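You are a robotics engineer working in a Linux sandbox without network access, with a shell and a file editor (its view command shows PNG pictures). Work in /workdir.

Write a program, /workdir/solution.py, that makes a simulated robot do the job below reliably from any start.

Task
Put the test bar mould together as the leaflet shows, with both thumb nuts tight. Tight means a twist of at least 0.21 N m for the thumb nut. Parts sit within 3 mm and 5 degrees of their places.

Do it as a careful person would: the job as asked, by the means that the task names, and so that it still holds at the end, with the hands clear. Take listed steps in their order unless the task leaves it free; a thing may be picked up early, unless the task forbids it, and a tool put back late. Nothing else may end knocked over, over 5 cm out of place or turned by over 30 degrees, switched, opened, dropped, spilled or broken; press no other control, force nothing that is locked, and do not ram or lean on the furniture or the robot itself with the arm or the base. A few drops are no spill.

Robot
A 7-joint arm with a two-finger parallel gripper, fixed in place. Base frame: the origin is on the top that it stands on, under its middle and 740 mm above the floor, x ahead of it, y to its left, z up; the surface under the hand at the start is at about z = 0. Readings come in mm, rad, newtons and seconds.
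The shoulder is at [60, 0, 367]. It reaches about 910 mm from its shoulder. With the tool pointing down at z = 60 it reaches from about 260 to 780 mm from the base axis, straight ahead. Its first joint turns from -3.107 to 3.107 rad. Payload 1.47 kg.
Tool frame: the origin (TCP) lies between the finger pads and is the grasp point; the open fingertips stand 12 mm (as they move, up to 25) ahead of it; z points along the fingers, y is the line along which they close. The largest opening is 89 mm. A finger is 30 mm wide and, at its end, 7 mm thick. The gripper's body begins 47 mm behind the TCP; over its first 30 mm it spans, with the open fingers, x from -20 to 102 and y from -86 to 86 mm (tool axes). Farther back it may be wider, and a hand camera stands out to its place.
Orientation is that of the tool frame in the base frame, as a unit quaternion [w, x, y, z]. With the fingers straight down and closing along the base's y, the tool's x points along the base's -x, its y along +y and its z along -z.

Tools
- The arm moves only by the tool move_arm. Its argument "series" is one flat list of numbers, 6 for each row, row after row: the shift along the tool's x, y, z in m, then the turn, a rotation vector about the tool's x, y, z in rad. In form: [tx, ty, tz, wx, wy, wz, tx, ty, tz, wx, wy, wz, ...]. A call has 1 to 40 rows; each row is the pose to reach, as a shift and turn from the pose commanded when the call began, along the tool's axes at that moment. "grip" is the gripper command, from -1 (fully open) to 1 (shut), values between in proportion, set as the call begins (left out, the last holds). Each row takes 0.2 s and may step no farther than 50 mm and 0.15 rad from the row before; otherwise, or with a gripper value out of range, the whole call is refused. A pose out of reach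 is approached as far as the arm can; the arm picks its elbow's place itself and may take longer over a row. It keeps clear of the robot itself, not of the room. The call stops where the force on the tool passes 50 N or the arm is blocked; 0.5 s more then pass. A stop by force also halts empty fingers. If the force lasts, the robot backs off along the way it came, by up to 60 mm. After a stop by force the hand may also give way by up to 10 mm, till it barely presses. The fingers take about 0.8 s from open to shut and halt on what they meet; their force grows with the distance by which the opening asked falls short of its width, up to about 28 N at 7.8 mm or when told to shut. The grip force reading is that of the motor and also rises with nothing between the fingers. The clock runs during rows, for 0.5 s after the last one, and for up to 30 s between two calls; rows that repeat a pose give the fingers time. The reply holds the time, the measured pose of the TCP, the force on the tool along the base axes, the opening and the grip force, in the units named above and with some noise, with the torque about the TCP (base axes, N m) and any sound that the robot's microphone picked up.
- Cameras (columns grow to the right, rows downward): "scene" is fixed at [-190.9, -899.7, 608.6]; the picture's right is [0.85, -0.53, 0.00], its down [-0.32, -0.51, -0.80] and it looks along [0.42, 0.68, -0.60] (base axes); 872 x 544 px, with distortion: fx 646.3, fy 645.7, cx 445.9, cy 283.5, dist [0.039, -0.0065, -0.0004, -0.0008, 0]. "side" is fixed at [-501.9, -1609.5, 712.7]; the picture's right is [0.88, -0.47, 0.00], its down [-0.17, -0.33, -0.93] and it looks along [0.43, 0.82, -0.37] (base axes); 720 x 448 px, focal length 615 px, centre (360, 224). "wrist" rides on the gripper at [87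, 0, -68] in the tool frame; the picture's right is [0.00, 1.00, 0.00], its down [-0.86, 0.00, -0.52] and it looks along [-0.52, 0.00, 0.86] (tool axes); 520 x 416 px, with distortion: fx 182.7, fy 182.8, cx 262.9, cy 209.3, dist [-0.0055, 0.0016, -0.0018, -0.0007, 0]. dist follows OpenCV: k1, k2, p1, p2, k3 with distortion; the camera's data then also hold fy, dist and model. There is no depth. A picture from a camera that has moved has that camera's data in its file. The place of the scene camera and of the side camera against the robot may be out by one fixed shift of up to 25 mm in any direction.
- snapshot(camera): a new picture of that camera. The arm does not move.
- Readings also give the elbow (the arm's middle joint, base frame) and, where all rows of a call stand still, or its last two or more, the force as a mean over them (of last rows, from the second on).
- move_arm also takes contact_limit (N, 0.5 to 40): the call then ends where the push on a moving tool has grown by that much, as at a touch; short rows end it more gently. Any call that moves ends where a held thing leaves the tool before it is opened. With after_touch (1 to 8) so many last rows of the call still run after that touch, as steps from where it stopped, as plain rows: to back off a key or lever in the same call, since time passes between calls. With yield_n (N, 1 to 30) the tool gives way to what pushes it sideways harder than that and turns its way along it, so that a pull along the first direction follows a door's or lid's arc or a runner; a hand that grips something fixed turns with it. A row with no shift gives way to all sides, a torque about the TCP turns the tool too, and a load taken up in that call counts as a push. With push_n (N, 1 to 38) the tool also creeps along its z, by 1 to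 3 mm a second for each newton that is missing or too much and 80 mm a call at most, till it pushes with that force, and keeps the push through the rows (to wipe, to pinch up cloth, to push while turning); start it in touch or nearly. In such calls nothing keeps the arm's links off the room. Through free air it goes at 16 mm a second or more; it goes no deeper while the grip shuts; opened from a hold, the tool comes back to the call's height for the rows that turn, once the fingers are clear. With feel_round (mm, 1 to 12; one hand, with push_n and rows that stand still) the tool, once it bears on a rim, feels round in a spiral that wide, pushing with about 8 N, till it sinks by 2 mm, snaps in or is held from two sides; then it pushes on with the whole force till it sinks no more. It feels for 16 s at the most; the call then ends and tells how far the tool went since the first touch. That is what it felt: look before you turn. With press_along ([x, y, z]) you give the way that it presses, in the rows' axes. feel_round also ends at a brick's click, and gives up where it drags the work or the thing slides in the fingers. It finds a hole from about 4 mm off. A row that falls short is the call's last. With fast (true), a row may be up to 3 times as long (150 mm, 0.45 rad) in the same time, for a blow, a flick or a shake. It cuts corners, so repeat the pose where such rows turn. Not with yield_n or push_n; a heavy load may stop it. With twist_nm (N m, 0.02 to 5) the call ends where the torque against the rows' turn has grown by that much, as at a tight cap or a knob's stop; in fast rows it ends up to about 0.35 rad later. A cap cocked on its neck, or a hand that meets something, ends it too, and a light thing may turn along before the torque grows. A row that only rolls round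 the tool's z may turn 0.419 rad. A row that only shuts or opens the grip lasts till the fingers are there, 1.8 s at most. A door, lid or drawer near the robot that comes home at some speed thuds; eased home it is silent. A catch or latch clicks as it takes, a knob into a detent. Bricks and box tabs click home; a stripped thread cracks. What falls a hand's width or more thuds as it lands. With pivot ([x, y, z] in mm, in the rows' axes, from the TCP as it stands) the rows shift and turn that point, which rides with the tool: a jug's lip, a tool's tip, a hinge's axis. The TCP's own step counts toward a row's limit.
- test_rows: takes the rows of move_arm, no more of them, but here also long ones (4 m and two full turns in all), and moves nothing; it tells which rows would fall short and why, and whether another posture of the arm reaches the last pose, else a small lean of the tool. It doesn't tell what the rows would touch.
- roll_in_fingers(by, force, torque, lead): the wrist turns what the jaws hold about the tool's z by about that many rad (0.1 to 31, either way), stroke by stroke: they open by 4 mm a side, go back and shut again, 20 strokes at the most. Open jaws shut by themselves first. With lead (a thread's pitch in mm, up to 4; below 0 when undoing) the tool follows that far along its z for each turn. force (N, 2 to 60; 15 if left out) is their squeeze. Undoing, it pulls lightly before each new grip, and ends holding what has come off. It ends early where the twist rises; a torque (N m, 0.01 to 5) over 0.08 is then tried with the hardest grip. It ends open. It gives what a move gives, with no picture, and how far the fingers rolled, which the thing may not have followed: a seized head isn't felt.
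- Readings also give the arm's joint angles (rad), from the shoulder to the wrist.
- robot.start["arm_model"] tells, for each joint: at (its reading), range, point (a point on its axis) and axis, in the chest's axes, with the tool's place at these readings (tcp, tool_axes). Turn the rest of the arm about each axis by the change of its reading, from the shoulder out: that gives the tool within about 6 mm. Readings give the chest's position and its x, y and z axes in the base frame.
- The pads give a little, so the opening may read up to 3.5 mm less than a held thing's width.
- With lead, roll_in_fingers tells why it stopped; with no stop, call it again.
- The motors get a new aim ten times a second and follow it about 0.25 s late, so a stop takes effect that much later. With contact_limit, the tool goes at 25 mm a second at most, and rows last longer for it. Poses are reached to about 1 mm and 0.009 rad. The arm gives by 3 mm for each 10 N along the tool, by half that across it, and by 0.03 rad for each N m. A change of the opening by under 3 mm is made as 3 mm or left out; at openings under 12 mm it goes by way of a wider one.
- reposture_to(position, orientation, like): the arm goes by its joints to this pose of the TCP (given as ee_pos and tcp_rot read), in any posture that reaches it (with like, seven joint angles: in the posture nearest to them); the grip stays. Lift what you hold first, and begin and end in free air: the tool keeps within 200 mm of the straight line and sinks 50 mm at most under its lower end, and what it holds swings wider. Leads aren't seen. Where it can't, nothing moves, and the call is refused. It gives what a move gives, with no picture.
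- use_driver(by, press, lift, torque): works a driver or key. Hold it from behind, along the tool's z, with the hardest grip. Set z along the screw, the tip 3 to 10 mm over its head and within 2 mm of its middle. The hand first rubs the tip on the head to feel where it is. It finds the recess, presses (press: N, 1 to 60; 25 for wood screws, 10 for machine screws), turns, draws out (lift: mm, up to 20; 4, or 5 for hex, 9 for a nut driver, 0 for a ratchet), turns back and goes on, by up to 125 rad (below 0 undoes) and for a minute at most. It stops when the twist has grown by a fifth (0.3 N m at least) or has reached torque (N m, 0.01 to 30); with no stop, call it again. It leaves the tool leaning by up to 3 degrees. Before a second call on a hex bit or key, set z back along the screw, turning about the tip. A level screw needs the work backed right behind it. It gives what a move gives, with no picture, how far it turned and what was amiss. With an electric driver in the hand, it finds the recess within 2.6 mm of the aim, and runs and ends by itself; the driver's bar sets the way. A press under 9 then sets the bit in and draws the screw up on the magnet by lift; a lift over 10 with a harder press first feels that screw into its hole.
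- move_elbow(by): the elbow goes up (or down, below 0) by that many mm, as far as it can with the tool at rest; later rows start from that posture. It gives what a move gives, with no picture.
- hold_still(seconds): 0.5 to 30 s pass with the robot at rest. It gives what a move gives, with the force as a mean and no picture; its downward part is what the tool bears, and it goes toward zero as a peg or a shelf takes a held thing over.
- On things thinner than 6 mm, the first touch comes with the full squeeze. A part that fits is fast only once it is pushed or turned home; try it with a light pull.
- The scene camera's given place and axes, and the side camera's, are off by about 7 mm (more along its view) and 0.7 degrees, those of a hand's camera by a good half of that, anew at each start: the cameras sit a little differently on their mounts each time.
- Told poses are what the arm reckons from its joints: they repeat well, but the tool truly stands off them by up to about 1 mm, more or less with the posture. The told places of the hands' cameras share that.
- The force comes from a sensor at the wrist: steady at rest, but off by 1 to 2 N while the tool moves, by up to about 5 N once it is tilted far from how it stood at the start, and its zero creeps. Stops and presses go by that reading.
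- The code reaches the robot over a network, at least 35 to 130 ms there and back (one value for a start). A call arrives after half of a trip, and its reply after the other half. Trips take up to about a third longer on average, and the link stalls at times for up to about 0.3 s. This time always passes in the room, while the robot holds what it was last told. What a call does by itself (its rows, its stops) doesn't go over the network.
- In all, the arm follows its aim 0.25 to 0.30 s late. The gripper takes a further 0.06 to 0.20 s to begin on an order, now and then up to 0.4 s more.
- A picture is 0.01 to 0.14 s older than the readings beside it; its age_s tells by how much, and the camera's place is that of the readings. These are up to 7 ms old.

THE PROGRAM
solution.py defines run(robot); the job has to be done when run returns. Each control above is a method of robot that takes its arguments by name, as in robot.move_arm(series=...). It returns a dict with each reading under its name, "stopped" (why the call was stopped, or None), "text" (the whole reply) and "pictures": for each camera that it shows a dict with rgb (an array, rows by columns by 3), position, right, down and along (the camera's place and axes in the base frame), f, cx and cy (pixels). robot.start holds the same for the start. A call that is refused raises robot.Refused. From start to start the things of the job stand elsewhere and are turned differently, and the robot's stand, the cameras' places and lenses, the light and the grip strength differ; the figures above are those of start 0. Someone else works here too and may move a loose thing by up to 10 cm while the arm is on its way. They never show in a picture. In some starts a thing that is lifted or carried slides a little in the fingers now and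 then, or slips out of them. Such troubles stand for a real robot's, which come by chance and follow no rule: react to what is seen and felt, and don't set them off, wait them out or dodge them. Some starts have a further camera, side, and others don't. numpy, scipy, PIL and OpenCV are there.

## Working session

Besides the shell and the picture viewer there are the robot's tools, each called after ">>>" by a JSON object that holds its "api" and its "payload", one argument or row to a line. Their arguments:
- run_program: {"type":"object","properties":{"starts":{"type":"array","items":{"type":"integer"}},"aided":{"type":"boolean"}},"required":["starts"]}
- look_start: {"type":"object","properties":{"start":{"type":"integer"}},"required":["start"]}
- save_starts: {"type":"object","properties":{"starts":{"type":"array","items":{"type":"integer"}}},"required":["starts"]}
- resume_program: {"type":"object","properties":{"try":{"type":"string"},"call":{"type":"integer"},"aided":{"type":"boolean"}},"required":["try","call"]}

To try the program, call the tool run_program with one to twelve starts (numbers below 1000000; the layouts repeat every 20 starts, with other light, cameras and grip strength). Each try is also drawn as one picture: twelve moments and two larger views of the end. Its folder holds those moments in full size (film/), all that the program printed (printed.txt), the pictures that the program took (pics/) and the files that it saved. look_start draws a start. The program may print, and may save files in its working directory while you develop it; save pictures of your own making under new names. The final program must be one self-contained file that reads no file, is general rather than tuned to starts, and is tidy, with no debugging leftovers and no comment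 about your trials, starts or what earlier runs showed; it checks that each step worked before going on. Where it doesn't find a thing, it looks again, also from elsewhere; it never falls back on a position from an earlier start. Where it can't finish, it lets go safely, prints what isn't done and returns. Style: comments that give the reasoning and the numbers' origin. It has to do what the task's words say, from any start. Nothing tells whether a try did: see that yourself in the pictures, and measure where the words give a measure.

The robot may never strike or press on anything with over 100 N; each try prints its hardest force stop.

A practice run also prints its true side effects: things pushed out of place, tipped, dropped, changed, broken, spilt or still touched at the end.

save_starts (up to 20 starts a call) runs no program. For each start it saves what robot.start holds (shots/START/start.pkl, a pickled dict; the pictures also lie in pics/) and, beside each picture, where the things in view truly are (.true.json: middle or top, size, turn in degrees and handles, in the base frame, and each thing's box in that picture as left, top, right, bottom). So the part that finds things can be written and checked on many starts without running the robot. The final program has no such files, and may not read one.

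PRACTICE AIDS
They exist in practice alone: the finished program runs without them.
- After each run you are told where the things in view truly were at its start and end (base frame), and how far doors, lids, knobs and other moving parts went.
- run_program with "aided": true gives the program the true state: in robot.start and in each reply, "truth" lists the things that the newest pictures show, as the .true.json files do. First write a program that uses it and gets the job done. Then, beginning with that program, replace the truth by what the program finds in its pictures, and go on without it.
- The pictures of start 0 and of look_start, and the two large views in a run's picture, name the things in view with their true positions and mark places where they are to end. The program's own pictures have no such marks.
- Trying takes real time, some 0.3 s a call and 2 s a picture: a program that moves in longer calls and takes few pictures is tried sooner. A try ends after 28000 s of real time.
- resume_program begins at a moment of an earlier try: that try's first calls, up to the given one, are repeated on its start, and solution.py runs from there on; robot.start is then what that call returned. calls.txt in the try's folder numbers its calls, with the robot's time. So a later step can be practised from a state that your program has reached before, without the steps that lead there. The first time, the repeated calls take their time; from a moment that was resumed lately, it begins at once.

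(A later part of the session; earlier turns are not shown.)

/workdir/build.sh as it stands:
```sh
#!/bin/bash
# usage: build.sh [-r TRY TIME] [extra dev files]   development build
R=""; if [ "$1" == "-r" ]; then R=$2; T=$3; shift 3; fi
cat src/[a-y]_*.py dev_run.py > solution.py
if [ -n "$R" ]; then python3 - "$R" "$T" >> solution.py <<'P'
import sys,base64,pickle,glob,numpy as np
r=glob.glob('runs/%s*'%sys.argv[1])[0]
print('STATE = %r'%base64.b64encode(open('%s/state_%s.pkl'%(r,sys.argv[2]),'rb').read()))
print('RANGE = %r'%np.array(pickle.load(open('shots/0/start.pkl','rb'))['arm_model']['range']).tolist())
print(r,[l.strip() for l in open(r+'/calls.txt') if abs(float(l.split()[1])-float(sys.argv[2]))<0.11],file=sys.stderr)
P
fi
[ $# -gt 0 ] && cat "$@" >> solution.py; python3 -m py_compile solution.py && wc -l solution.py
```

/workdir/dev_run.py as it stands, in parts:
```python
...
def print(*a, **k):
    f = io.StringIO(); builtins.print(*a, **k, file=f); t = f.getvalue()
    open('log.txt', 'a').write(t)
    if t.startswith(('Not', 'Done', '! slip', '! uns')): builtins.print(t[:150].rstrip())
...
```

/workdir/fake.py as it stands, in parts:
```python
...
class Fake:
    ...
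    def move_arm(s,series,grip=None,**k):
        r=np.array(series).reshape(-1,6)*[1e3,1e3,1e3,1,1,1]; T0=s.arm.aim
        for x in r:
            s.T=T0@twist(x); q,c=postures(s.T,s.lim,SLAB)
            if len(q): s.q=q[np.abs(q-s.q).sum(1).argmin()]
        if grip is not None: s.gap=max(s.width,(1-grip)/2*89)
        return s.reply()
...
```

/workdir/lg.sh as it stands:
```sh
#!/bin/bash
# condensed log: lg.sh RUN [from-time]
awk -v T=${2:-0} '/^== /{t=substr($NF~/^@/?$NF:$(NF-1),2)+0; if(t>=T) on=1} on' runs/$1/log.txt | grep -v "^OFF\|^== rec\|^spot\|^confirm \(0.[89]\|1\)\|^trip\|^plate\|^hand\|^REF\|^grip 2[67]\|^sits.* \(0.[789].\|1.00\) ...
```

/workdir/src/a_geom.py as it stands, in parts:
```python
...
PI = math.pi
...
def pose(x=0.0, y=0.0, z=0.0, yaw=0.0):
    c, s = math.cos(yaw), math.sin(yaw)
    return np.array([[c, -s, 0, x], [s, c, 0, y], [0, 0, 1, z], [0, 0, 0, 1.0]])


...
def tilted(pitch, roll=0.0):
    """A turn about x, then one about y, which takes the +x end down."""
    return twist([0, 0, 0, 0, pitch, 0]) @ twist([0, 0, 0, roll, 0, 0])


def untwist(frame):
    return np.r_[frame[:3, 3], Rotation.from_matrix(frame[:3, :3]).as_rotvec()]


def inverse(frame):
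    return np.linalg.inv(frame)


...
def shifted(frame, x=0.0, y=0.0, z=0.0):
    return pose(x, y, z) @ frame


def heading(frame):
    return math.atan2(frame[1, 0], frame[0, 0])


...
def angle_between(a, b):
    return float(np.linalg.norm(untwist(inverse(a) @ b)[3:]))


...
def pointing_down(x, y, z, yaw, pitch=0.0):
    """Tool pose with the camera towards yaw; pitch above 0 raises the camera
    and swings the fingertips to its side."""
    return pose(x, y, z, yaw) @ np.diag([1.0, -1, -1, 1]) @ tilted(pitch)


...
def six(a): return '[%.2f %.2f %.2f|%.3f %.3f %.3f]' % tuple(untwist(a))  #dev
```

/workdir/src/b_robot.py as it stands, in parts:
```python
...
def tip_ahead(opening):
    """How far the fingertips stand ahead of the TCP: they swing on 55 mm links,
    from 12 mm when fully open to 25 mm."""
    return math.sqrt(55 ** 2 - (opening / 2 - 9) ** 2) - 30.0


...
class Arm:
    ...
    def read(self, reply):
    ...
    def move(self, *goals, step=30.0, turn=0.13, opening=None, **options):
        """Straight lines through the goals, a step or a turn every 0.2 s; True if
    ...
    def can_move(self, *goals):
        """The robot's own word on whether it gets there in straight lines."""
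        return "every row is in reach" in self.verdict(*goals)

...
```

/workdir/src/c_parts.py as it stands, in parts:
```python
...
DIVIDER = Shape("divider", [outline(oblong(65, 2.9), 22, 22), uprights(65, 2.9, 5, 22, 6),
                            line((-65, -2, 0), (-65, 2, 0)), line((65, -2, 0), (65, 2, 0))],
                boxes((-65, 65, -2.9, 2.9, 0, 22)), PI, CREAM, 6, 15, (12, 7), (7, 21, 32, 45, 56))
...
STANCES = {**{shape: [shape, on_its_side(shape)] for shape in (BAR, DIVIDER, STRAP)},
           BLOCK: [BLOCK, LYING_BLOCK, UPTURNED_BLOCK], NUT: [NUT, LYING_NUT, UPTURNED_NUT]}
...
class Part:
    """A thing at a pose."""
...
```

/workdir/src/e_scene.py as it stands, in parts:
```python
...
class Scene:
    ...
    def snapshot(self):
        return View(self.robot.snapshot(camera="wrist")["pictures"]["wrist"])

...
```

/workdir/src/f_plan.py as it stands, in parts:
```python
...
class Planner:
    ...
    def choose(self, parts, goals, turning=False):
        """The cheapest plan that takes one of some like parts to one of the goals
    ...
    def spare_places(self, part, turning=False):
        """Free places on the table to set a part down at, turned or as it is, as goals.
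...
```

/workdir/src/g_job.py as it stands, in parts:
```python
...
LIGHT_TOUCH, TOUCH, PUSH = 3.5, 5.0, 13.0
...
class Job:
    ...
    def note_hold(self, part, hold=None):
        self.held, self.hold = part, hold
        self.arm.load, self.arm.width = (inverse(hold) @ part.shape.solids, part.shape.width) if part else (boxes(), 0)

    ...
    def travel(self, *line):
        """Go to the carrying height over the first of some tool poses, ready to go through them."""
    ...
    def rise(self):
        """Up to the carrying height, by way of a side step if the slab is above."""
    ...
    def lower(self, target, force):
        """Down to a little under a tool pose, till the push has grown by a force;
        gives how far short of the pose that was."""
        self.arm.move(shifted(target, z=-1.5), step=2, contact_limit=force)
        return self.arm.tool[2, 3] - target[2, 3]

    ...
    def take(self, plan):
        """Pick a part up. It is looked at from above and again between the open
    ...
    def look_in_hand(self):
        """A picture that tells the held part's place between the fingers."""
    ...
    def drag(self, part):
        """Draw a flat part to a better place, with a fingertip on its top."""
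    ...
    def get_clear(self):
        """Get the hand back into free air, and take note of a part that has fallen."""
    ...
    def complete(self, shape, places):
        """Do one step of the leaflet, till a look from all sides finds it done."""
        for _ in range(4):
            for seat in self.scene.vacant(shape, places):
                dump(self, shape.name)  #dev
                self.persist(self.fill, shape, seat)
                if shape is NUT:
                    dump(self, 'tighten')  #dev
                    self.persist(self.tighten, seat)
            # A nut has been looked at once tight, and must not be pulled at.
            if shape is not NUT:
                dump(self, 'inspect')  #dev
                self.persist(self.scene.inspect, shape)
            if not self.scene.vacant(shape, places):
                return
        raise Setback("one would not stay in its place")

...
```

```bash
cd /workdir && ls -t dev_*.py | head; cat $(ls -t dev_*.py | grep -v "run\|drop" | head -1); cat runs/037_start36/log.txt | cut -c1-200 | grep -v "^OFF\|^trip" | head -60
```

```text
dev_stand.py
dev_run.py
dev_drop.py
dev_x.py
dev_survey.py

def tru(job):
    r = job.robot.snapshot(camera='scene')
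    return [t for t in r['truth'] if 'divider strip' in t['name'] and t.get('tilt', 0) > 45][0]
def run(robot):
    job = Job(robot); arm, sc, pl = job.arm, job.scene, job.planner; FLAT = STANCES[DIVIDER][1]; sc.lost = []; n = 0
    for trial in range(36):
        try:
            t = tru(job); sc.loose = [p for p in sc.loose if not isinstance(p.shape, Tipped)]; sc.lost = []
            part = Part(FLAT, pose(*t['centre'][:2], 0, math.radians(t['yaw']))); sc.loose.append(part); arm.grip(FLAT.opening)
            plan = pl.choose([part], pl.spare_places(part, True), True)
            if not plan: job.drag(part); continue
            job.take(plan); at = sc.plate.at @ plan.goal; job.travel(at @ job.hold); arm.move(shifted(at @ job.hold, z=25), step=15); hold = job.hold
            V = n % 4; n += 1; H, GAP, BACK = [(0.8, 1.2, 0.02), (2.5, 1.2, 0), (2.5, 1.2, 0.02), (0.8, 0.4, 0.01)][V]
            for rep in range(3):
                job.lower(shifted(at @ hold, z=-2), LIGHT_TOUCH); f = arm.force[2]
                arm.move(shifted(arm.aim, z=H) @ tilted(BACK))
                y0 = tru(job)['yaw']; job.note_hold(None)
                arm.grip(arm.opening + GAP); o = arm.opening
                arm.grip(FLAT.opening); job.robot.hold_still(seconds=1); t = tru(job); fwd = math.degrees(math.atan2(arm.aim[1, 2], arm.aim[0, 2]))
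                d = (np.array(t['centre'][:2]) - at[:2, 3]) @ arm.aim[:2, 2]
                print('TRIAL V%d rep%d lean %d o %.1f' % (V, rep, (y0 - fwd + 180) % 360 - 180, o), 'STANDS' if t['centre'][2] > 60 else 'FELL', '%.0f' % d)
                if t['centre'][2] < 60: break
                arm.move(shifted(arm.aim @ tilted(-BACK), z=-H)); arm.grip(0)
                if rep < 2: arm.move(shifted(arm.aim, z=6))
            else:
                arm.move(arm.aim @ tilted(-0.12)); arm.grip(FLAT.opening)
            job.rise()
        except (Setback, robot.Refused) as e:
            print('TA', e); job.note_hold(None); arm.grip(35); job.get_clear()
! dropped divider [292. -69.  85.]
drag (308.0,-72.0,0.0|1.0) [40.29 4.17 34.18|-2.308 -1.702 -0.468] [-14.  -6.]
confirm 1.00 26 [0.02 -0.51 0.00|-0.000 0.000 -0.004] 4
drawn (335.3,-72.9,34.9|73.5) [-0.4  0.3  6. ] None
drag (295.0,-78.0,0.0|1.0) [26.67 -1.38 34.22|-0.412 -2.413 -0.150] [-15.   0.]
confirm 1.00 35 [-0.22 -1.42 -0.00|0.000 -0.000 -0.004] 4
drawn (307.3,-79.6,35.2|161.5) [0.  0.6 6.6] None
drag (282.0,-78.0,0.0|1.0) [18.65 1.52 34.18|-0.485 -2.703 -0.098] [110.   0.]
confirm 1.00 45 [-0.74 -1.61 0.00|0.000 -0.000 -0.002] 4
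drawn (410.2,-76.3,35.5|160.7) [-3.5  0.6  9.4] None
plan 3.8 divider on its side (392.0,-78.0,0.0|-179.0) [-0.51 -0.00 -27.34|-0.157 -0.000 -3.138] (-199.1,163.1,65.0|-73.7) 0
confirm 1.00 69 [1.63 0.33 -0.00|0.000 -0.000 -0.001] 2
confirm 1.00 74 [-1.59 -0.04 0.79|0.000 -0.003 0.002] 2
grip 21.6 [-0.6 -0.2  1.8] [-1.16 0.44 0.82|0.000 0.002 0.000]
TRIAL V0 rep0 lean -173 o 22.7 FELL -38
plan 3.1 divider on its side (364.0,287.0,0.0|135.0) [-0.51 -0.00 -27.34|-0.157 -0.000 -3.138] (-199.1,163.1,65.0|-73.7) 0
confirm 1.00 69 [2.63 1.35 -0.00|0.000 -0.000 -0.006] 2
confirm 0.93 74 [-1.05 -0.36 -0.04|0.000 -0.002 0.001] 2
grip 21.6 [-0.7  0.2  0.1] [-1.83 0.20 0.00|-0.004 0.002 0.004]
TRIAL V1 rep0 lean 1 o 22.7 FELL -37
plan 3.1 divider on its side (368.0,282.0,0.0|135.0) [-0.51 -0.00 -27.34|-0.157 -0.000 -3.138] (-199.1,163.1,65.0|-73.7) 0
confirm 1.00 69 [1.94 1.02 -0.00|0.000 -0.000 0.001] 2
confirm 0.93 74 [-0.56 -0.46 -0.50|0.000 0.001 0.000] 2
grip 21.6 [-0.2 -0.1  0.3] [-0.61 0.01 -0.89|-0.002 -0.004 -0.003]
TRIAL V2 rep0 lean -171 o 22.7 STANDS -2
TRIAL V2 rep1 lean 175 o 22.3 STANDS -2
TRIAL V2 rep2 lean 36 o 0.0 FELL 40
plan 3.1 divider on its side (445.0,234.0,0.0|171.0) [-0.51 -0.00 -27.34|-0.157 -0.000 -3.138] (-199.1,163.1,65.0|-73.7) 0
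confirm 1.00 69 [2.18 0.42 -0.00|0.000 -0.000 -0.004] 1
confirm 0.93 74 [-0.80 -0.31 -0.19|0.000 -0.002 -0.001] 1
grip 21.6 [-0.3  0.  -0.1] [-0.89 -0.13 -0.31|-0.000 0.004 -0.004]
TRIAL V3 rep0 lean -168 o 21.6 FELL 70
plan 3.2 divider on its side (453.0,199.0,0.0|-45.0) [-0.51 -0.00 -27.34|-0.157 -0.000 -3.138] (-199.1,163.1,65.0|-73.7) 0
confirm 1.00 69 [-0.03 -0.00 -0.00|0.000 0.000 0.004] 1
confirm 1.00 74 [-1.45 0.45 0.92|-0.000 -0.004 0.001] 1
grip 21.6 [0.2 0.1 1.1] [-1.05 -0.70 0.97|0.001 0.004 -0.002]
TRIAL V0 rep0 lean 13 o 22.7 FELL -37
plan 3.1 divider on its side (367.0,284.0,0.0|135.0) [-0.51 -0.00 -27.34|-0.157 -0.000 -3.138] (-199.1,163.1,65.0|-73.7) 0
confirm 1.00 69 [1.93 1.43 -0.00|0.000 -0.000 0.006] 2
confirm 0.93 74 [-0.60 -0.53 -0.42|0.000 0.000 0.000] 2
grip 21.6 [-0.2 -0.2  0.4] [-0.92 0.22 0.06|-0.001 -0.002 -0.003]
TRIAL V1 rep0 lean -65 o 22.7 FELL 69
plan 3.2 divider on its side (452.0,199.0,0.0|-45.0) [-0.51 -0.00 -27.34|-0.157 -0.000 -3.138] (-199.1,163.1,65.0|-73.7) 0
confirm 1.00 69 [-0.56 -0.15 -0.00|0.000 0.000 0.002] 1
confirm 0.99 74 [-0.86 0.41 0.71|0.000 -0.004 0.001] 1
grip 21.6 [-0.2 -0.1  0. ] [-0.50 -0.48 0.53|0.001 0.003 -0.003]
TRIAL V2 rep0 lean 13 o 22.7 STANDS 1
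TRIAL V2 rep1 lean -144 o 0.0 FELL 47
plan 3.1 divider on its side (454.0,233.0,0.0|171.0) [-0.51 -0.00 -27.34|-0.157 -0.000 -3.138] (-199.1,163.1,65.0|-73.7) 0
confirm 1.00 69 [1.92 -0.71 -0.00|0.000 -0.000 0.005] 1
confirm 0.97 74 [-0.88 0.05 0.19|0.000 -0.003 -0.001] 1
grip 21.6 [0.1 0.7 0.4] [-1.41 -0.15 0.36|-0.000 0.005 -0.003]
TRIAL V3 rep0 lean 39 o 21.6 STANDS -2
TRIAL V3 rep1 lean 20 o 21.6 FELL -38
plan 3.1 divider on its side (365.0,285.0,0.0|135.0) [-0.51 -0.00 -27.34|-0.157 -0.000 -3.138] (-199.1,163.1,65.0|-73.7) 0
confirm 1.00 69 [1.75 0.93 -0.00|0.000 -0.000 0.002] 2
confirm 0.92 74 [-0.58 -0.27 0.07|0.000 -0.003 0.000] 2
grip 21.6 [0.3 0.3 0.3] [-0.73 0.02 -0.19|0.003 0.004 0.001]
TRIAL V0 rep0 lean -180 o 22.7 FELL -34
plan 3.1 divider on its side (376.0,274.0,0.0|135.0) [-0.51 -0.00 -27.34|-0.157 -0.000 -3.138] (-199.1,163.1,65.0|-73.7) 0
```

```bash
cd /workdir && cat > dev_stand.py <<'E'

def tru(job):
    r = job.robot.snapshot(camera='scene')
    return [t for t in r['truth'] if 'divider strip' in t['name'] and t.get('tilt', 0) > 45][0]
def bear(job, n=3):
    job.arm.read(job.robot.move_arm(series=[0.0] * 6 * n)); return job.arm.force[2]
def run(robot):
    job = Job(robot); arm, sc, pl = job.arm, job.scene, job.planner; FLAT = STANCES[DIVIDER][1]; sc.lost = []; n = 0
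    _grip = arm.grip; G = {}
    def grip(o):
        _grip(o)
        if o == 0: G['tool'], G['aim'] = arm.tool, arm.aim
    arm.grip = grip
    for trial in range(18):
        try:
            t = tru(job); sc.loose = [p for p in sc.loose if not isinstance(p.shape, Tipped)]; sc.lost = []
            part = Part(FLAT, pose(*t['centre'][:2], 0, math.radians(t['yaw']))); sc.loose.append(part); arm.grip(FLAT.opening)
            plan = pl.choose([part], pl.spare_places(part, True), True)
            if not plan: job.drag(part); continue
            job.take(plan); e1 = untwist(inverse(G['aim']) @ G['tool'])[3:]
            h0 = job.hold; job.look_in_hand(); e2 = untwist(inverse(h0) @ job.hold); job.note_hold(part, h0); job.grasp = h0
            at = sc.plate.at @ plan.goal; job.travel(at @ job.hold); arm.move(shifted(at @ job.hold, z=25), step=15); hold = job.hold
            job.look_in_hand(); e3 = untwist(inverse(h0) @ job.hold); job.note_hold(part, h0)
            print('\nERR take', e1.round(3), 'hand', e2[3:].round(3), 'later', e3[3:].round(3))
            V = n % 3; n += 1; WANT = [0.35, 1.2, 0.05][V]
            for rep in range(3):
                arm.move(shifted(at @ hold, z=7)); free = bear(job, 5)
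                job.lower(shifted(at @ hold, z=-2), LIGHT_TOUCH); tr = []
                arm.aim = shifted(at @ hold, z=(arm.aim - at @ hold)[2, 3]) if False else arm.aim
                for k in range(10):
                    f = bear(job) - free; tr.append('%.1f:%.2f' % ((arm.tool - at @ hold)[2, 3], f))
                    if abs(f - WANT) < 0.25 and f > 0.12 or V == 2 and f < 0.15 and k: break
                    arm.move(shifted(arm.aim, z=np.clip((f - WANT) * 0.35, -0.3, 1) + (0.15 if V == 2 else 0)))
                e4 = untwist(inverse(at @ hold) @ arm.tool)[3:]
                job.note_hold(None)
                arm.grip(arm.opening + 1.2); o = arm.opening; t1 = tru(job)
                arm.grip(FLAT.opening); job.robot.hold_still(seconds=1); t = tru(job)
                d = (np.array(t['centre'][:2]) - at[:2, 3]) @ arm.aim[:2, 2]
                print('TRIAL V%d rep%d o %.1f' % (V, rep, o), 'STANDS' if t['centre'][2] > 60 else 'FELL', '%.0f' % d, t1['centre'][2], 'tilt', e4.round(3), ' '.join(tr))
                if t['centre'][2] < 60: break
                arm.grip(0)
            else:
                arm.move(arm.aim @ tilted(-0.12)); arm.grip(FLAT.opening)
            job.rise()
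        except (Setback, robot.Refused) as e:
            print('TA', e); job.note_hold(None); arm.grip(35); job.get_clear()
E
./build.sh -r 038_start38 992.4 dev_stand.py
```

```text
2284 solution.pyruns/038_start38 ['601 992.4 s move_arm']
```

>>> {"api": "resume_program", "payload": {
  "try": "038_start38",
  "call": 601,
  "aided": true
}}

```text
start 38: the program ran to its end; ended at 2164 s after 985 calls; force stops 0; side effects: none; picture: runs/039_start38/film.png
truly, at the start (base frame, mm): slotted end bar middle [235.0, -92.0, 11.0], turned -96.0 degrees; clamp strap middle [264.0, 77.0, 5.0], turned -95.0 degrees; slotted end bar middle [285.0, 9.0, 11.0], turned -94.0 degrees; clamp strap middle [234.0, 144.0, 5.0], turned -86.0 degrees; divider strip middle [136.0, -499.0, 23.0], turned -79.0 degrees; divider strip middle [168.0, -493.0, 23.0], turned -79.0 degrees; divider strip middle [199.0, -486.0, 23.0], turned -79.0 degrees; divider strip middle [230.0, -480.0, 23.0], turned -79.0 degrees; divider strip middle [262.0, -473.0, 23.0], turned -79.0 degrees; stop block middle [153.0, -601.0, 19.0], turned -89.0 degrees; stop block middle [236.0, -637.0, 19.0], turned -117.0 degrees; stop block middle [193.0, -630.0, 19.0], turned -112.0 degrees; thumb nut middle [179.0, -687.0, 9.0], turned -80.0 degrees; thumb nut middle [377.0, -561.0, 9.0], turned -86.0 degrees; divider holder middle [199.0, -486.0, 10.0], turned -79.0 degrees; mould base plate middle [240.0, -250.0, 33.0], turned -90.0 degrees
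truly, at the end (base frame, mm): slotted end bar middle [241.0, -173.0, 29.0], turned 90.0 degrees; clamp strap middle [264.0, 77.0, 5.0], turned -95.0 degrees; slotted end bar middle [241.0, -328.0, 29.0], turned -90.0 degrees; clamp strap middle [234.0, 144.0, 5.0], turned -86.0 degrees; divider strip middle [215.0, -250.0, 29.0], turned -90.0 degrees; divider strip middle [168.0, -493.0, 23.0], turned -79.0 degrees; divider strip middle [498.0, -30.0, 3.0], turned 131.0 degrees; divider strip middle [277.0, -414.0, 10.0], turned -47.0 degrees; divider strip middle [189.0, -251.0, 29.0], turned 90.0 degrees; stop block middle [153.0, -601.0, 19.0], turned -89.0 degrees; stop block middle [236.0, -637.0, 19.0], turned -117.0 degrees; stop block middle [193.0, -630.0, 19.0], turned -112.0 degrees; thumb nut middle [179.0, -687.0, 9.0], turned -80.0 degrees; thumb nut middle [377.0, -561.0, 9.0], turned -86.0 degrees; leaflet middle [535.0, -298.0, 133.0], turned -86.0 degrees; mould base plate middle [240.0, -250.0, 33.0], turned -90.0 degrees
```

```bash
cd /workdir; grep "^ERR\|^TRIAL\|^TA" runs/039_start38/log.txt | cut -c1-200; grep "^plan" runs/039_start38/log.txt | head -3; W=200 ./lg.sh 038_start38 | head -40
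```

```text
ERR take [ 0.     0.001 -0.003] hand [0.    0.016 0.   ] later [-0.     0.002 -0.002]
TRIAL V0 rep0 o 22.8 FELL -37 57.0 tilt [ 0.001  0.001 -0.001] 0.5:0.60 0.5:0.60 0.5:0.70 0.5:0.60 0.5:0.50
ERR take [ 0.003 -0.001 -0.002] hand [-0.     0.013 -0.001] later [-0.    -0.003 -0.002]
TRIAL V1 rep0 o 22.8 FELL 69 3.0 tilt [-0.002  0.002 -0.004] -0.1:0.20 -0.1:0.40 -0.1:0.40 -0.2:2.80 -0.1:0.40 -0.1:0.20 -0.2:2.80 -0.1:0.10 -0.1:0.20 -0.2:2.90
ERR take [-0.     0.001  0.001] hand [0.    0.013 0.   ] later [-0.     0.004 -0.002]
TRIAL V2 rep0 o 22.4 FELL 68 3.0 tilt [-0.002 -0.     0.001] 0.5:0.40 0.6:0.70 1.5:0.00
ERR take [ 0.002 -0.001  0.   ] hand [-0.     0.009 -0.001] later [-0.    -0.093 -0.002]
TRIAL V0 rep0 o 22.8 FELL 69 3.0 tilt [-0.001 -0.001 -0.   ] 0.6:1.30 0.6:1.40 1.6:0.30
ERR take [ 0.002 -0.003  0.004] hand [0.    0.012 0.   ] later [ 0.    -0.001  0.001]
TRIAL V1 rep0 o 22.8 FELL 69 11.0 tilt [ 0.004  0.002 -0.004] 0.4:1.20
ERR take [0.002 0.002 0.002] hand [-0.     0.015 -0.   ] later [0.    0.002 0.004]
TRIAL V2 rep0 o 22.4 STANDS -3 65.0 tilt [ 0.    -0.002  0.001] 0.5:0.80 0.5:0.90 1.7:0.20
TRIAL V2 rep1 o 22.8 FELL 69 4.0 tilt [ 0.001 -0.001  0.001] 1.7:0.90 1.7:0.90 2.5:-0.10
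ERR take [-0.001  0.002 -0.004] hand [-0.     0.017 -0.001] later [-0.    -0.004 -0.002]
TRIAL V0 rep0 o 22.8 FELL -36 57.0 tilt [0.002 0.003 0.001] 0.2:1.00 0.2:0.90 0.2:0.80 0.2:0.50
ERR take [-0.006 -0.003  0.001] hand [-0.     0.012 -0.002] later [0.    0.001 0.003]
TRIAL V1 rep0 o 22.8 FELL -37 65.0 tilt [-0.001  0.004 -0.001] -0.3:1.00
ERR take [-0.002  0.001  0.002] hand [-0.     0.02  -0.004] later [-0.     0.003 -0.003]
TRIAL V2 rep0 o 22.4 FELL 69 3.0 tilt [ 0.001  0.002 -0.001] -0.1:0.90 -0.1:1.10 1.1:0.00
ERR take [ 0.002  0.002 -0.004] hand [-0.     0.016 -0.001] later [-0.    -0.01  -0.004]
TRIAL V0 rep0 o 22.8 FELL -37 57.0 tilt [0.004 0.001 0.002] 0.4:0.90 0.4:0.90 0.4:1.10 1.4:0.20
ERR take [ 0.004 -0.002  0.001] hand [-0.     0.009 -0.003] later [-0.    -0.003 -0.003]
TRIAL V1 rep0 o 22.4 FELL -38 57.0 tilt [ 0.001 -0.003  0.   ] -0.2:1.00
ERR take [-0.004  0.002  0.005] hand [0.    0.018 0.002] later [-0.     0.003  0.   ]
TRIAL V2 rep0 o 22.8 FELL -37 57.0 tilt [ 0.002 -0.002 -0.001] 0.4:1.00 0.5:1.40 1.2:0.20
ERR take [-0.002  0.001 -0.001] hand [-0.     0.003 -0.002] later [-0.001 -0.081 -0.005]
TRIAL V0 rep0 o 22.4 FELL 67 4.0 tilt [-0.002  0.002 -0.001] -0.1:1.30 -0.1:1.40 1.1:0.30
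ERR take [-0.003  0.002 -0.001] hand [0.    0.014 0.   ] later [-0.001 -0.076 -0.004]
TRIAL V1 rep0 o 22.8 STANDS -3 65.0 tilt [-0.001  0.002 -0.002] 0.4:1.00
TRIAL V1 rep1 o 22.8 STANDS -3 65.0 tilt [ 0.001  0.002 -0.004] 0.5:0.90 0.5:1.20
TRIAL V1 rep2 o 22.8 STANDS -2 65.0 tilt [-0.002  0.002 -0.004] 0.4:0.60 0.4:0.60 0.4:0.90 0.4:1.00
ERR take [0.004 0.001 0.003] hand [-0.     0.016 -0.001] later [0.    0.006 0.004]
TRIAL V2 rep0 o 22.4 FELL 68 6.0 tilt [ 0.001 -0.002 -0.002] 0.6:0.60 0.6:0.70 1.6:-0.30
ERR take [0.004 0.003 0.002] hand [-0.     0.014 -0.001] later [ 0.    -0.002  0.   ]
TRIAL V0 rep0 o 22.8 FELL 69 3.0 tilt [-0.004  0.003 -0.002] 0.6:1.10 0.6:1.40 1.5:0.50
ERR take [0.001 0.003 0.002] hand [-0.     0.014 -0.001] later [0.    0.004 0.003]
TRIAL V1 rep0 o 22.4 FELL 69 3.0 tilt [ 0.004  0.003 -0.003] 0.7:1.20
ERR take [ 0.002  0.001 -0.003] hand [-0.     0.013 -0.004] later [-0.     0.001 -0.002]
TRIAL V2 rep0 o 22.4 FELL 69 3.0 tilt [0.001 0.002 0.002] 0.2:3.50 0.4:1.10 0.4:1.00 1.3:-0.10
plan 5.8 divider on its side (500.0,-29.0,0.0|-47.0) [-10.51 -0.00 -27.34|-0.157 -0.000 -3.138] (-272.7,212.2,65.0|48.4) 0
plan 5.7 divider on its side (418.0,57.0,0.0|135.0) [-10.51 -0.00 -27.34|-0.157 -0.000 -3.138] (-272.7,212.2,65.0|48.4) 0
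plan 5.8 divider on its side (497.0,-31.0,0.0|-50.0) [-10.51 -0.00 -27.34|-0.157 -0.000 -3.138] (-272.7,212.2,65.0|48.4) 0
== end bar @53.9 
plan 0.7 end bar (284.9,9.8,0.0|-4.5) [1.75 0 -30.38|0 -0.150 0] (77.0,0.0,18.0|90.0) 0
grip 34.0 [-0.3 -0.5  1. ] [-0.46 -0.70 0.68|-0.003 0.003 -0.004]
down 33.9 in short 0.8 [3.4 2.2 1.8] [0.97 -0.15 0.76|-0.001 -0.002 0.002] False
== end bar @118.5 
plan 3.1 end bar (234.7,-91.3,0.0|-5.8) [17.75 0 -30.38|0 -0.150 0] (-77.0,0.0,18.0|-90.0) 0
grip 34.0 [-0.3  0.   0.1] [0.10 0.07 0.70|0.001 0.003 0.004]
down 47.7 feel -0.7 : it sank and bears again, or is h in short -0.7 [-0.2  0.8 -2.5] [0.92 -0.51 -1.06|-0.009 -0.023 0.014] True
== inspect @170.4 
== divider @183.7 
plan 0.1 divider (260.9,-473.2,11.5|-78.6) [0 0 -34.67|0 0 0] (0.0,-52.0,18.0|180.0) 0
grip 6.1 [-0.2  0.   0.1] [-0.11 -0.12 1.08|-0.001 0 0]
end -1 along 1.4 True level False in short -1.0 [-1.2  0.   2.6] [-1.00 0.09 -1.00|0.002 0.001 -0] False
== divider @221.6 
plan 1.4 divider (229.5,-479.4,11.5|-78.6) [-7.00 0 -34.67|0 0 0] (0.0,-26.0,18.0|0.0) 0
grip 6.1 [ 0.2 -0.2 -0.1] [0.87 -0.05 0.41|-0.003 0.001 -0.001]
inject divider [0.   0.61] [ 259. -373.   90.] in plate [123.  20.]
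TA: the part has left the fingers
== setback @246.0 
! dropped divider [ 240. -375.   90.]
recognise divider [ 240. -375.] 3 [('33', 'divider', '0.90', '[280.95 -408.72 1.17|0.550 -0.246 -0.794]')]
  true [([277, -414, 10], -47, 146), ([199, -486, 10], -79, 0)] found [ 276. -413.   11.]
plan 1.4 divider (135.4,-498.6,11.5|-78.6) [-7.00 0 -34.67|0 0 0] (0.0,-26.0,18.0|0.0) 0
grip 6.1 [-0.1  0.2 -0.1] [0.14 -0.58 0.21|-0.001 0.001 0.001]
end 1 along 0.8 True level False in short -0.7 [0.5 0.6 2.1] [0 0.62 -0.72|0.004 -0.002 0.002] False
== divider @320.3 
plan 2.3 divider (198.1,-485.9,11.5|-78.5) [-5.98 0 -41.64|0 -0.150 0] (0.0,0.0,18.0|0.0) 0
grip 6.1 [-0.1 -0.4  0. ] [0.05 -0.07 0.64|-0.001 -0.002 -0.001]
inject divider [0 0] [ 221. -447.   88.] in plate [197. -18.]
TA: the part has left the fingers
== setback @344.1 
! dropped divider [ 221. -446.   88.]
recognise divider [ 221. -446.] 3 [('44', 'ts side', '0.99', '[231.51 -444.91 18.47|0.089 0.071 -1.431]'), ('32', 'ts side', '0.92', '[233.07 -455.96 17.31|0.091 0.069 -1.431]')]
  true [([232, -446, 22], -82, 90), ([199, -486, 10], -79, 0)] found [ 231. -445.   21.]
plan 7.4 divider on its side (231.5,-444.9,18.5|98.0) [-20.51 0 -27.34|-0.157 -0 -3.138] (-272.7,212.2,65.0|48.4) 0
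grip 21.8 [-0.1 -0.1  0.3] [-1.09 -0.62 0.60|-0.005 -0.002 -0.006]
recognise divider [450.  25.] 3 [('58', 'ts side', '1.00', '[498.72 -28.63 -0.47|-0 0 2.316]')]
  true [([499, -29, 3], -47, 90)] found [499. -29.   3.]
plan 5.7 divider on its side (498.7,-28.6,0.0|-47.3) [-10.51 0 -27.34|-0.157 -0 -3.138] (-272.7,212.2,65.0|48.4) 0
grip 21.8 [ 0.2 -0.5  0.1] [-1.07 -0.14 -0.16|0.002 0.005 -0.005]
```

```bash
cd /workdir && cat fake.py; cat t27.py; grep -n "def scene_of" -A12 t25.py t2[0-4].py | head -30
```

```text
from core import *
import sys,time,io
class Fake:
    class Refused(Exception): pass
    def __init__(s,i):
        s.start=pickle.load(open(f'/workdir/shots/{i}/start.pkl','rb')); s.lim=np.array(s.start['arm_model']['range'])
        s.q=np.array(s.start['joint angles']); s.T=forward(s.q[None])[0][0]; s.gap=89; s.n=0; s.log=[]; s.width=0
    def reply(s):
        return dict(tcp_rot=np.roll(Rotation.from_matrix(s.T[:3,:3]).as_quat(),1),ee_pos=s.T[:3,3].copy(),force=[0,0,0],torque=[0,0,0],finger_gap=s.gap,stopped=None,text='every row is in reach',**{'joint angles':s.q})
    def move_arm(s,series,grip=None,**k):
        r=np.array(series).reshape(-1,6)*[1e3,1e3,1e3,1,1,1]; T0=s.arm.aim
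        for x in r:
            s.T=T0@twist(x); q,c=postures(s.T,s.lim,SLAB)
            if len(q): s.q=q[np.abs(q-s.q).sum(1).argmin()]
        if grip is not None: s.gap=max(s.width,(1-grip)/2*89)
        return s.reply()
    def test_rows(s,series): s.n+=1; return s.reply()
    def reposture_to(s,position,orientation,like):
        s.q=np.array(like); s.T=np.eye(4); s.T[:3,:3]=Rotation.from_quat(np.roll(orientation,-1)).as_matrix(); s.T[:3,3]=position; s.log.append(position); return s.reply()
def world(i):
    r=Fake(i); j=Job(r); r.arm=j.arm; sc=j.scene; sc.plate,sc.leaflet,sc.loose=truth(i)
    if sc.leaflet is None: sc.leaflet=Part(LEAFLET,sc.plate.at@pose(0,320-96.5))
    for p in sc.loose:
        if p.shape is BAR and carry(inverse(p.at),sc.plate.at[:3,3])[1]>0: p.at=p.at@pose(yaw=PI)
    d=[p.at for p in sc.loose if p.shape is DIVIDER]; sc.holder=Part(HOLDER,pose(*np.mean(d,0)[:2,3],0,heading(d[0])))
    sc.told_mount=NOM
    sc.outline_table(); sc.note_fixtures(); return r,j
if __name__=='__main__':
  for i in map(int,sys.argv[1:]):
    r,j=world(i); sc=j.scene; arm=j.arm; out=[]; t=time.time()
    for shape,places in seats():
        for seat in sorted(places,key=lambda at:(sc.plate.at@at)[0,3]):
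            parts=[p for p in sc.loose if p.shape is shape]; part=parts[0]
            goals=[(0,seat)]+([(z/3,pose(z=z)@seat) for z in (4,8,12,15)] if shape is DIVIDER else [])
            r.width=0; arm.grip(shape.opening); r.n=0
            with contextlib.redirect_stdout(io.StringIO()) as f: plan=j.planner.choose(parts,shape.alike(goals))
            msg=shape.name.split()[-1][:3]
            if plan:
                part,part.at,hold,goal=plan; msg+='%.0f'%float(f.getvalue().split()[1]); r.log=[]
                t0=time.time(); f2=io.StringIO()
                try:
                  with contextlib.redirect_stdout(f2):
                    j.travel(part.at@hold); msg+=':%d'%len(r.log); r.log=[]; arm.move(part.at@hold); r.width=shape.width; arm.grip(0); j.note_hold(part,hold); sc.loose.remove(part); j.rise()
                    aside=sc.plate.at@shifted(goal,x=-goal[0,3])@hold; o=aside[:2,3]-SHOULDER[:2]
                    arm.travel(sc.obstacles(),j.over(shifted(aside,*(25*o/np.linalg.norm(o))))); j.travel(sc.plate.at@goal@hold); msg+='%d'%len(r.log); arm.move(sc.plate.at@goal@hold)
                except Setback as e: msg+=' NOWAY'
                msg+=''.join('[%s]'%l.split()[1] for l in f2.getvalue().splitlines() if l.startswith('trip') and l.split()[1]!='80')+'/%.0fs'%(time.time()-t0)
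                j.note_hold(None); j.rise()
            else: msg+=' NOPLAN'
            if part in sc.loose: sc.loose.remove(part)
            sc.place(shape,seat)
            if shape is NUT:
                with contextlib.redirect_stdout(io.StringIO()) as f: a,b=j.planner.stroke(seat)
                msg+=' s%s/%.1f'%(f.getvalue().split()[1],angle_between(a,b))
            out.append(msg)
    print(i,round(time.time()-t),' '.join(out),flush=True)
from fake import *
# chains of turns from random fallen poses
def chain(i,shape,at,verbose=False):
    r,j=world(i); sc=j.scene; arm=j.arm
    for k,places in seats():
        if k is shape.kind: break
        for seat in places: sc.loose.remove(sc.lying(k)[0]); sc.place(k,seat)
    sc.loose.remove(sc.lying(shape.kind)[0]); part=Part(shape,at)
    if clearance(part.solids,joined(FOOT,sc.solids()))<1: return None
    sc.loose.append(part); msg=''
    while part.shape is not part.shape.kind and len(msg)<150:
        t=time.time(); r.width=0; arm.grip(part.shape.opening); f=io.StringIO()
        with contextlib.redirect_stdout(f):
            plan=j.planner.choose([part],j.planner.spare_places(part,True),True); turned=bool(plan)
            plan=plan or j.planner.choose([part],j.planner.spare_places(part))
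            if not plan:
                try: h,sh=j.planner.drag(part); part.at=shifted(part.at,*sh); msg+=' drag%s'%sh.round(); continue
                except Setback: msg+=' STUCK'; break
            part.at=plan.start; r.log=[]
            try:
                j.travel(part.at@plan.hold); arm.move(part.at@plan.hold); r.width=part.shape.width; arm.grip(0); j.note_hold(part,plan.hold); sc.loose.remove(part); j.rise(); r.log=[]
                g=sc.plate.at@plan.goal; j.travel(g@plan.hold); arm.move(g@plan.hold); r.width=0; j.release(g)
            except Setback as e: msg+=' '+str(e); break
        if turned: part.shape,part.at=part.shape.onto,part.at@part.shape.turn
        h=plan.hold; msg+=' %s%s(p%.2f,n%d,%.0fs)'%('T' if turned else 'R',f.getvalue().split()[1],math.asin(h[2,0]),len(r.log),time.time()-t)
    return msg
if __name__=='__main__':
    rg=np.random.default_rng(int(sys.argv[1]))
    for s in [x for v in STANCES.values() for x in v[1:]+[v[1].onto]]:
        if s.kind is not s: print(s.name,len(holds(s,True)),len(holds(s,False)))
    for shape in [x for v in STANCES.values() for x in v[1:]]:
        for n in range(3):
            m=None
            while m is None:
                i=rg.integers(20); p=truth(i)[0].at@pose(rg.uniform(-330,330),rg.uniform(-110,110),0,rg.uniform(0,7))
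                if 200<np.linalg.norm(p[:2,3]-SHOULDER[:2])<700 and p[0,3]>100: m=chain(i,shape,p)
            print(shape.name[:22],i,show(p),m,flush=True)
t25.py:3:def scene_of(S):
t25.py-4-    sc=Scene(None,None); u=lambda p: p and Part(SH[p[0]],p[1])
t25.py-5-    sc.mount,sc.told_mount=S['m'],S['t']; sc.plate,sc.leaflet,sc.holder,held=map(u,S['one']); sc.loose=[u(p) for p in S['loose']]; [sc.place(SH[k],a) for k,a in S['placed']]
t25.py-6-    sc.lost=[u(p) for p in S.get('lost',[])]
t25.py-7-    return sc
t25.py-8-def near_views(run,t,n,opening,c,far=260):
t25.py-9-    run='runs/'+run; S=state(run,t); i=pic_index(run,t); V=[st_view(run,S,k,opening) for k in range(i,min(i+n,len(wrist_files(run))))]
t25.py-10-    return S,[v for v in V if np.linalg.norm(v.eye[:3,3]-c)<far and abs(v.pixels(np.array([c],float))[0]-[260,170]).max()<170]
t25.py-11-def sheet(V,parts,sc,c,r=70,k=3):
t25.py-12-    row=[]
t25.py-13-    for v in V:
t25.py-14-        u=np.clip(v.pixels(np.array([c],float))[0].astype(int)-r,0,[520-2*r,416-2*r]); row.append(overlay(v,parts,joined(SLAB,sc.solids()),k,(*u,*(u+2*r))))
t25.py-15-    return np.hstack(row+[row[0]*0]*(3-len(row)))
```

```bash
cd /workdir && cat > dev_stand.py <<'E'

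def tru(job, tilt=45):
    r = job.robot.snapshot(camera='scene')
    return sorted([t for t in r['truth'] if 'divider strip' in t['name'] and t['centre'][1] > -200 and abs(t['centre'][2] - 29) > 1], key=lambda t: -t['centre'][0])[0]
def say(job, tag):
    t = tru(job); print('  ', tag, t['centre'], t['yaw'], t['tilt'], 'o %.1f' % job.arm.opening, job.arm.force, job.arm.stopped, '%.1f' % job.robot.time); return t
def run(robot):
    job = Job(robot); arm, sc, pl = job.arm, job.scene, job.planner; FLAT = STANCES[DIVIDER][1]; sc.lost = []; n = 0; END = FLAT.onto
    global holds; _holds = holds
    H = [(0, pointing_down(-50, 0, 1 + tip_ahead(22), PI))]
    holds = lambda shape, turning: H if shape is FLAT and turning else _holds(shape, turning)
    for trial in range(5):
        try:
            t = tru(job); sc.loose = [p for p in sc.loose if not isinstance(p.shape, Tipped)]; sc.lost = []
            part = Part(FLAT, pose(*t['centre'][:2], 0, math.radians(t['yaw']))); sc.loose.append(part); arm.grip(FLAT.opening)
            plan = pl.choose([part], pl.spare_places(part, True), True)
            if not plan: job.drag(part); continue
            job.take(plan); at = sc.plate.at @ plan.goal; stand = at @ job.hold
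            pivot = at @ pose(-55, 0, 3); rel = inverse(pivot) @ stand
            arc = [shifted(pivot @ tilted(-PI / 2 * k) @ rel, z=-3 * k) for k in np.linspace(0, 1, 7)]
            job.travel(stand, arc[3], arc[-1]); arm.move(shifted(stand, z=25), step=15)
            short = job.lower(shifted(stand, z=-2), LIGHT_TOUCH); say(job, 'stood %.1f' % short)
            arc = [shifted(a, z=short - 2.5) for a in arc]
            arm.move(*arc, turn=0.09); say(job, 'pivoted'); job.robot.snapshot(camera='wrist')
            job.note_hold(None); top = shifted(arm.aim, z=1.0); arm.move(top)
            sign = 1 if arm.joints[6] < 0 else -1
            arm.move(top @ pose(yaw=sign * PI / 2), turn=0.41, opening=26); say(job, 'rolled')
            arm.grip(0); t = say(job, 'shut'); job.robot.snapshot(camera='wrist')
            if abs(arm.opening - 6) < 2:
                arm.grip(10); stood = pose(*arm.aim[:2, 3], 0, heading(arm.aim))
                for cost, h in sorted(_holds(END, True), key=lambda p: p[0])[:1]: pass
                for yaw in (0, PI):
                    g = stood @ pose(yaw=yaw) @ h
                    if angle_between(g, arm.aim) < 1.3: break
                mid = shifted(g, z=50); print('second', six(h), arm.can_move(mid, g))
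                arm.move(mid, g, step=10); say(job, 'moved'); arm.grip(0); say(job, 'held')
                arm.move(shifted(arm.aim, z=3) @ tilted(0, 0.1)); arm.grip(40); job.robot.hold_still(seconds=1)
            arm.grip(60); job.rise(); arm.move(shifted(arm.aim, z=50)); say(job, 'end')
        except (Setback, robot.Refused) as e:
            print('TA', e); job.note_hold(None); arm.grip(35); job.get_clear()
E
./build.sh -r 038_start38 992.4 dev_stand.py
```

```text
2278 solution.py
runs/038_start38 ['601 992.4 s move_arm']
```

>>> {"api": "resume_program", "payload": {
  "try": "038_start38",
  "call": 601,
  "aided": true
}}

```text
start 38: the program ran to its end; ended at 1241 s after 224 calls; force stops 0; side effects: none; picture: runs/040_start38/film.png
truly, at the start (base frame, mm): slotted end bar middle [235.0, -92.0, 11.0], turned -96.0 degrees; clamp strap middle [264.0, 77.0, 5.0], turned -95.0 degrees; slotted end bar middle [285.0, 9.0, 11.0], turned -94.0 degrees; clamp strap middle [234.0, 144.0, 5.0], turned -86.0 degrees; divider strip middle [136.0, -499.0, 23.0], turned -79.0 degrees; divider strip middle [168.0, -493.0, 23.0], turned -79.0 degrees; divider strip middle [199.0, -486.0, 23.0], turned -79.0 degrees; divider strip middle [230.0, -480.0, 23.0], turned -79.0 degrees; divider strip middle [262.0, -473.0, 23.0], turned -79.0 degrees; stop block middle [153.0, -601.0, 19.0], turned -89.0 degrees; stop block middle [236.0, -637.0, 19.0], turned -117.0 degrees; stop block middle [193.0, -630.0, 19.0], turned -112.0 degrees; thumb nut middle [179.0, -687.0, 9.0], turned -80.0 degrees; thumb nut middle [377.0, -561.0, 9.0], turned -86.0 degrees; divider holder middle [199.0, -486.0, 10.0], turned -79.0 degrees; mould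 base plate middle [240.0, -250.0, 33.0], turned -90.0 degrees
truly, at the end (base frame, mm): slotted end bar middle [241.0, -173.0, 29.0], turned 90.0 degrees; clamp strap middle [264.0, 77.0, 5.0], turned -95.0 degrees; slotted end bar middle [241.0, -328.0, 29.0], turned -90.0 degrees; clamp strap middle [234.0, 144.0, 5.0], turned -86.0 degrees; divider strip middle [215.0, -250.0, 29.0], turned -90.0 degrees; divider strip middle [168.0, -493.0, 23.0], turned -79.0 degrees; divider strip middle [427.0, 107.0, 3.0], turned -134.0 degrees; divider strip middle [277.0, -414.0, 10.0], turned -47.0 degrees; divider strip middle [189.0, -251.0, 29.0], turned 90.0 degrees; stop block middle [153.0, -601.0, 19.0], turned -89.0 degrees; stop block middle [236.0, -637.0, 19.0], turned -117.0 degrees; stop block middle [193.0, -630.0, 19.0], turned -112.0 degrees; thumb nut middle [179.0, -687.0, 9.0], turned -80.0 degrees; thumb nut middle [377.0, -561.0, 9.0], turned -86.0 degrees; leaflet middle [535.0, -298.0, 133.0], turned -86.0 degrees; mould base plate middle [240.0, -250.0, 33.0], turned -90.0 degrees
! slip? move_arm 1140.6 [447.  28. 142.] [447.  28. 142.] 25.5 ['heard: thud']
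```

```bash
cd /workdir; grep -v "^OFF\|^confirm\|^trip" runs/040_start38/log.txt | cut -c1-200
```

```text
plan 3.5 divider on its side (500.0,-29.0,0.0|-47.0) [-50.00 0.00 -25.96|-0.000 -0.000 -3.142] (-272.7,212.2,65.0|48.4) 0
grip 21.8 [ 0.  -0.4 -0.2] [-0.36 0.27 -0.50|-0.002 0.009 -0.006]
   stood 2.4 [450.0, 26.0, 65.0] -6.0 90 o 21.8 [-0.2 -1.4  0.2] stopped in row 15: the force on the tool changed by as much as was asked; the commanded pose now lies on the row's line, as far along a
   pivoted [411.0, 64.0, 118.0] -45.0 90 o 21.8 [-0.3 -0.6 -0.6] None 1046.3
   rolled [422.0, 39.0, 3.0] -145.0 90 o 25.5 [ 0.  -0.7 -0.5] None 1048.7
   shut [422.0, 39.0, 3.0] -145.0 90 o 0.0 [ 0.2 -1.  -0.4] None 1050.1
   end [422.0, 39.0, 3.0] -145.0 90 o 59.5 [ 0.5 -0.5 -0.6] None 1054.0
plan 3.4 divider on its side (422.0,39.0,0.0|35.0) [-50.00 0.00 -25.96|-0.000 -0.000 -3.142] (-272.7,212.2,65.0|48.4) 0
grip 21.8 [-0.1 -0.9  0. ] [-0.93 0.09 -0.52|0.000 0.006 0.001]
   stood 2.0 [450.0, 25.0, 65.0] -171.0 90 o 21.8 [-0.2 -1.   0.2] stopped in row 15: the force on the tool changed by as much as was asked; the commanded pose now lies on the row's line, as far along
   pivoted [411.0, 64.0, 117.0] -45.0 90 o 21.8 [ 0.2 -0.7 -0.9] None 1093.8
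   rolled [424.0, 28.0, 3.0] -99.0 90 o 25.5 [ 0.1 -0.6 -0.7] None 1096.3
   shut [424.0, 28.0, 3.0] -99.0 90 o 0.0 [ 0.3 -0.6 -0.7] None 1097.6
   end [424.0, 28.0, 3.0] -99.0 90 o 59.5 [ 0.2 -1.  -0.7] None 1101.7
plan 3.4 divider on its side (424.0,28.0,0.0|81.0) [-50.00 0.00 -25.96|-0.000 -0.000 -3.142] (-272.7,212.2,65.0|48.4) 0
grip 21.8 [ 0.2 -1.2 -0.6] [0.49 -0.14 -1.28|0.001 0.008 0.002]
   stood 1.9 [449.0, 26.0, 65.0] 124.0 90 o 21.8 [ 0.  -1.2  0.5] stopped in row 15: the force on the tool changed by as much as was asked; the commanded pose now lies on the row's line, as far along 
   pivoted [411.0, 64.0, 118.0] -45.0 90 o 21.8 [ 0.3 -0.5 -0.8] None 1138.1
! slip? move_arm 1140.6 [447.  28. 142.] [447.  28. 142.] 25.5 ['heard: thud']
   rolled [467.0, 55.0, 3.0] -103.0 90 o 25.5 [ 0.2 -0.5 -0.8] None 1140.6
   shut [467.0, 55.0, 3.0] -103.0 90 o 0.0 [ 0.1 -0.8 -0.6] None 1142.0
   end [467.0, 55.0, 3.0] -103.0 90 o 59.5 [ 0.1 -0.8 -0.4] None 1146.0
plan 3.4 divider on its side (467.0,55.0,0.0|-103.0) [-50.00 0.00 -25.96|-0.000 -0.000 -3.142] (-272.7,212.2,65.0|48.4) 0
grip 21.8 [ 0.3 -0.5 -0.3] [0.21 -0.66 -1.10|0.001 0.006 -0.003]
   stood 1.6 [449.0, 25.0, 65.0] -158.0 90 o 21.8 [ 0.1 -1.2  0.1] stopped in row 15: the force on the tool changed by as much as was asked; the commanded pose now lies on the row's line, as far along
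   pivoted [412.0, 63.0, 117.0] 135.0 90 o 21.8 [ 0.3 -0.5 -1.2] None 1186.1
   rolled [413.0, 25.0, 3.0] -148.0 90 o 25.5 [ 0.2 -1.  -0.3] None 1188.6
   shut [413.0, 25.0, 3.0] -148.0 90 o 0.0 [-0.1 -0.7 -0.4] None 1189.9
   end [413.0, 25.0, 3.0] -148.0 90 o 59.8 [ 0.  -1.1 -0.5] None 1193.8
plan 3.4 divider on its side (413.0,25.0,0.0|-148.0) [-50.00 0.00 -25.96|-0.000 -0.000 -3.142] (-272.7,212.2,65.0|48.4) 0
grip 21.8 [ 0.4 -0.7 -0.7] [1.51 -0.46 -1.55|0.001 0.004 0.001]
   stood 0.2 [449.0, 26.0, 65.0] 180.0 90 o 21.8 [ 0.2 -1.1  0.2] stopped in row 15: the force on the tool changed by as much as was asked; the commanded pose now lies on the row's line, as far along 
   pivoted [413.0, 62.0, 117.0] 135.0 90 o 21.8 [ 0.5 -0.4 -0.9] None 1233.1
   rolled [427.0, 107.0, 3.0] -134.0 90 o 25.5 [ 0.5 -0.6 -0.3] None 1235.6
   shut [427.0, 107.0, 3.0] -134.0 90 o 0.0 [ 0.4 -0.8 -0.1] None 1236.9
   end [427.0, 107.0, 3.0] -134.0 90 o 59.8 [ 0.5 -0.8 -0.6] None 1240.8
```

```bash
cd /workdir && python - <<'E'
s=open('dev_stand.py').read()
s=s.replace("""            arc = [shifted(a, z=short - 2.5) for a in arc]
            arm.move(*arc, turn=0.09); say(job, 'pivoted'); job.robot.snapshot(camera='wrist')""","""            arc = [shifted(a, z=short - 4.5) for a in arc]
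            for a in arc[:3]: arm.move(a, turn=0.06); say(job, 'press')
            if tru(job)['centre'][2] > 68:
                arm.move(shifted(stand, z=20)); arm.move(shifted(stand, z=3) @ tilted(0.1)); job.note_hold(None); arm.grip(40); job.rise(); continue
            arm.move(*arc[3:], turn=0.09); say(job, 'pivoted'); job.robot.snapshot(camera='wrist')""").replace("range(5)","range(4)").replace("job.arm.stopped,","bool(job.arm.stopped), job.arm.torque,")
open('dev_stand.py','w').write(s)
E
./build.sh -r 038_start38 992.4 dev_stand.py
```

```text
2281 solution.py
runs/038_start38 ['601 992.4 s move_arm']
```

>>> {"api": "resume_program", "payload": {
  "try": "038_start38",
  "call": 601,
  "aided": true
}}

```text
start 38: the program ran to its end; ended at 1207 s after 197 calls; force stops 0; side effects: none; picture: runs/041_start38/film.png
truly, at the start (base frame, mm): slotted end bar middle [235.0, -92.0, 11.0], turned -96.0 degrees; clamp strap middle [264.0, 77.0, 5.0], turned -95.0 degrees; slotted end bar middle [285.0, 9.0, 11.0], turned -94.0 degrees; clamp strap middle [234.0, 144.0, 5.0], turned -86.0 degrees; divider strip middle [136.0, -499.0, 23.0], turned -79.0 degrees; divider strip middle [168.0, -493.0, 23.0], turned -79.0 degrees; divider strip middle [199.0, -486.0, 23.0], turned -79.0 degrees; divider strip middle [230.0, -480.0, 23.0], turned -79.0 degrees; divider strip middle [262.0, -473.0, 23.0], turned -79.0 degrees; stop block middle [153.0, -601.0, 19.0], turned -89.0 degrees; stop block middle [236.0, -637.0, 19.0], turned -117.0 degrees; stop block middle [193.0, -630.0, 19.0], turned -112.0 degrees; thumb nut middle [179.0, -687.0, 9.0], turned -80.0 degrees; thumb nut middle [377.0, -561.0, 9.0], turned -86.0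 degrees; divider holder middle [199.0, -486.0, 10.0], turned -79.0 degrees; mould base plate middle [240.0, -250.0, 33.0], turned -90.0 degrees
truly, at the end (base frame, mm): slotted end bar middle [241.0, -173.0, 29.0], turned 90.0 degrees; clamp strap middle [264.0, 77.0, 5.0], turned -95.0 degrees; slotted end bar middle [241.0, -328.0, 29.0], turned -90.0 degrees; clamp strap middle [234.0, 144.0, 5.0], turned -86.0 degrees; divider strip middle [215.0, -250.0, 29.0], turned -90.0 degrees; divider strip middle [168.0, -493.0, 23.0], turned -79.0 degrees; divider strip middle [419.0, 52.0, 3.0], turned 136.0 degrees; divider strip middle [277.0, -414.0, 10.0], turned -47.0 degrees; divider strip middle [189.0, -251.0, 29.0], turned 90.0 degrees; stop block middle [153.0, -601.0, 19.0], turned -89.0 degrees; stop block middle [236.0, -637.0, 19.0], turned -117.0 degrees; stop block middle [193.0, -630.0, 19.0], turned -112.0 degrees; thumb nut middle [179.0, -687.0, 9.0], turned -80.0 degrees; thumb nut middle [377.0, -561.0, 9.0], turned -86.0 degrees; leaflet middle [535.0, -298.0, 133.0], turned -86.0 degrees; mould base plate middle [240.0, -250.0, 33.0], turned -90.0 degrees
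```

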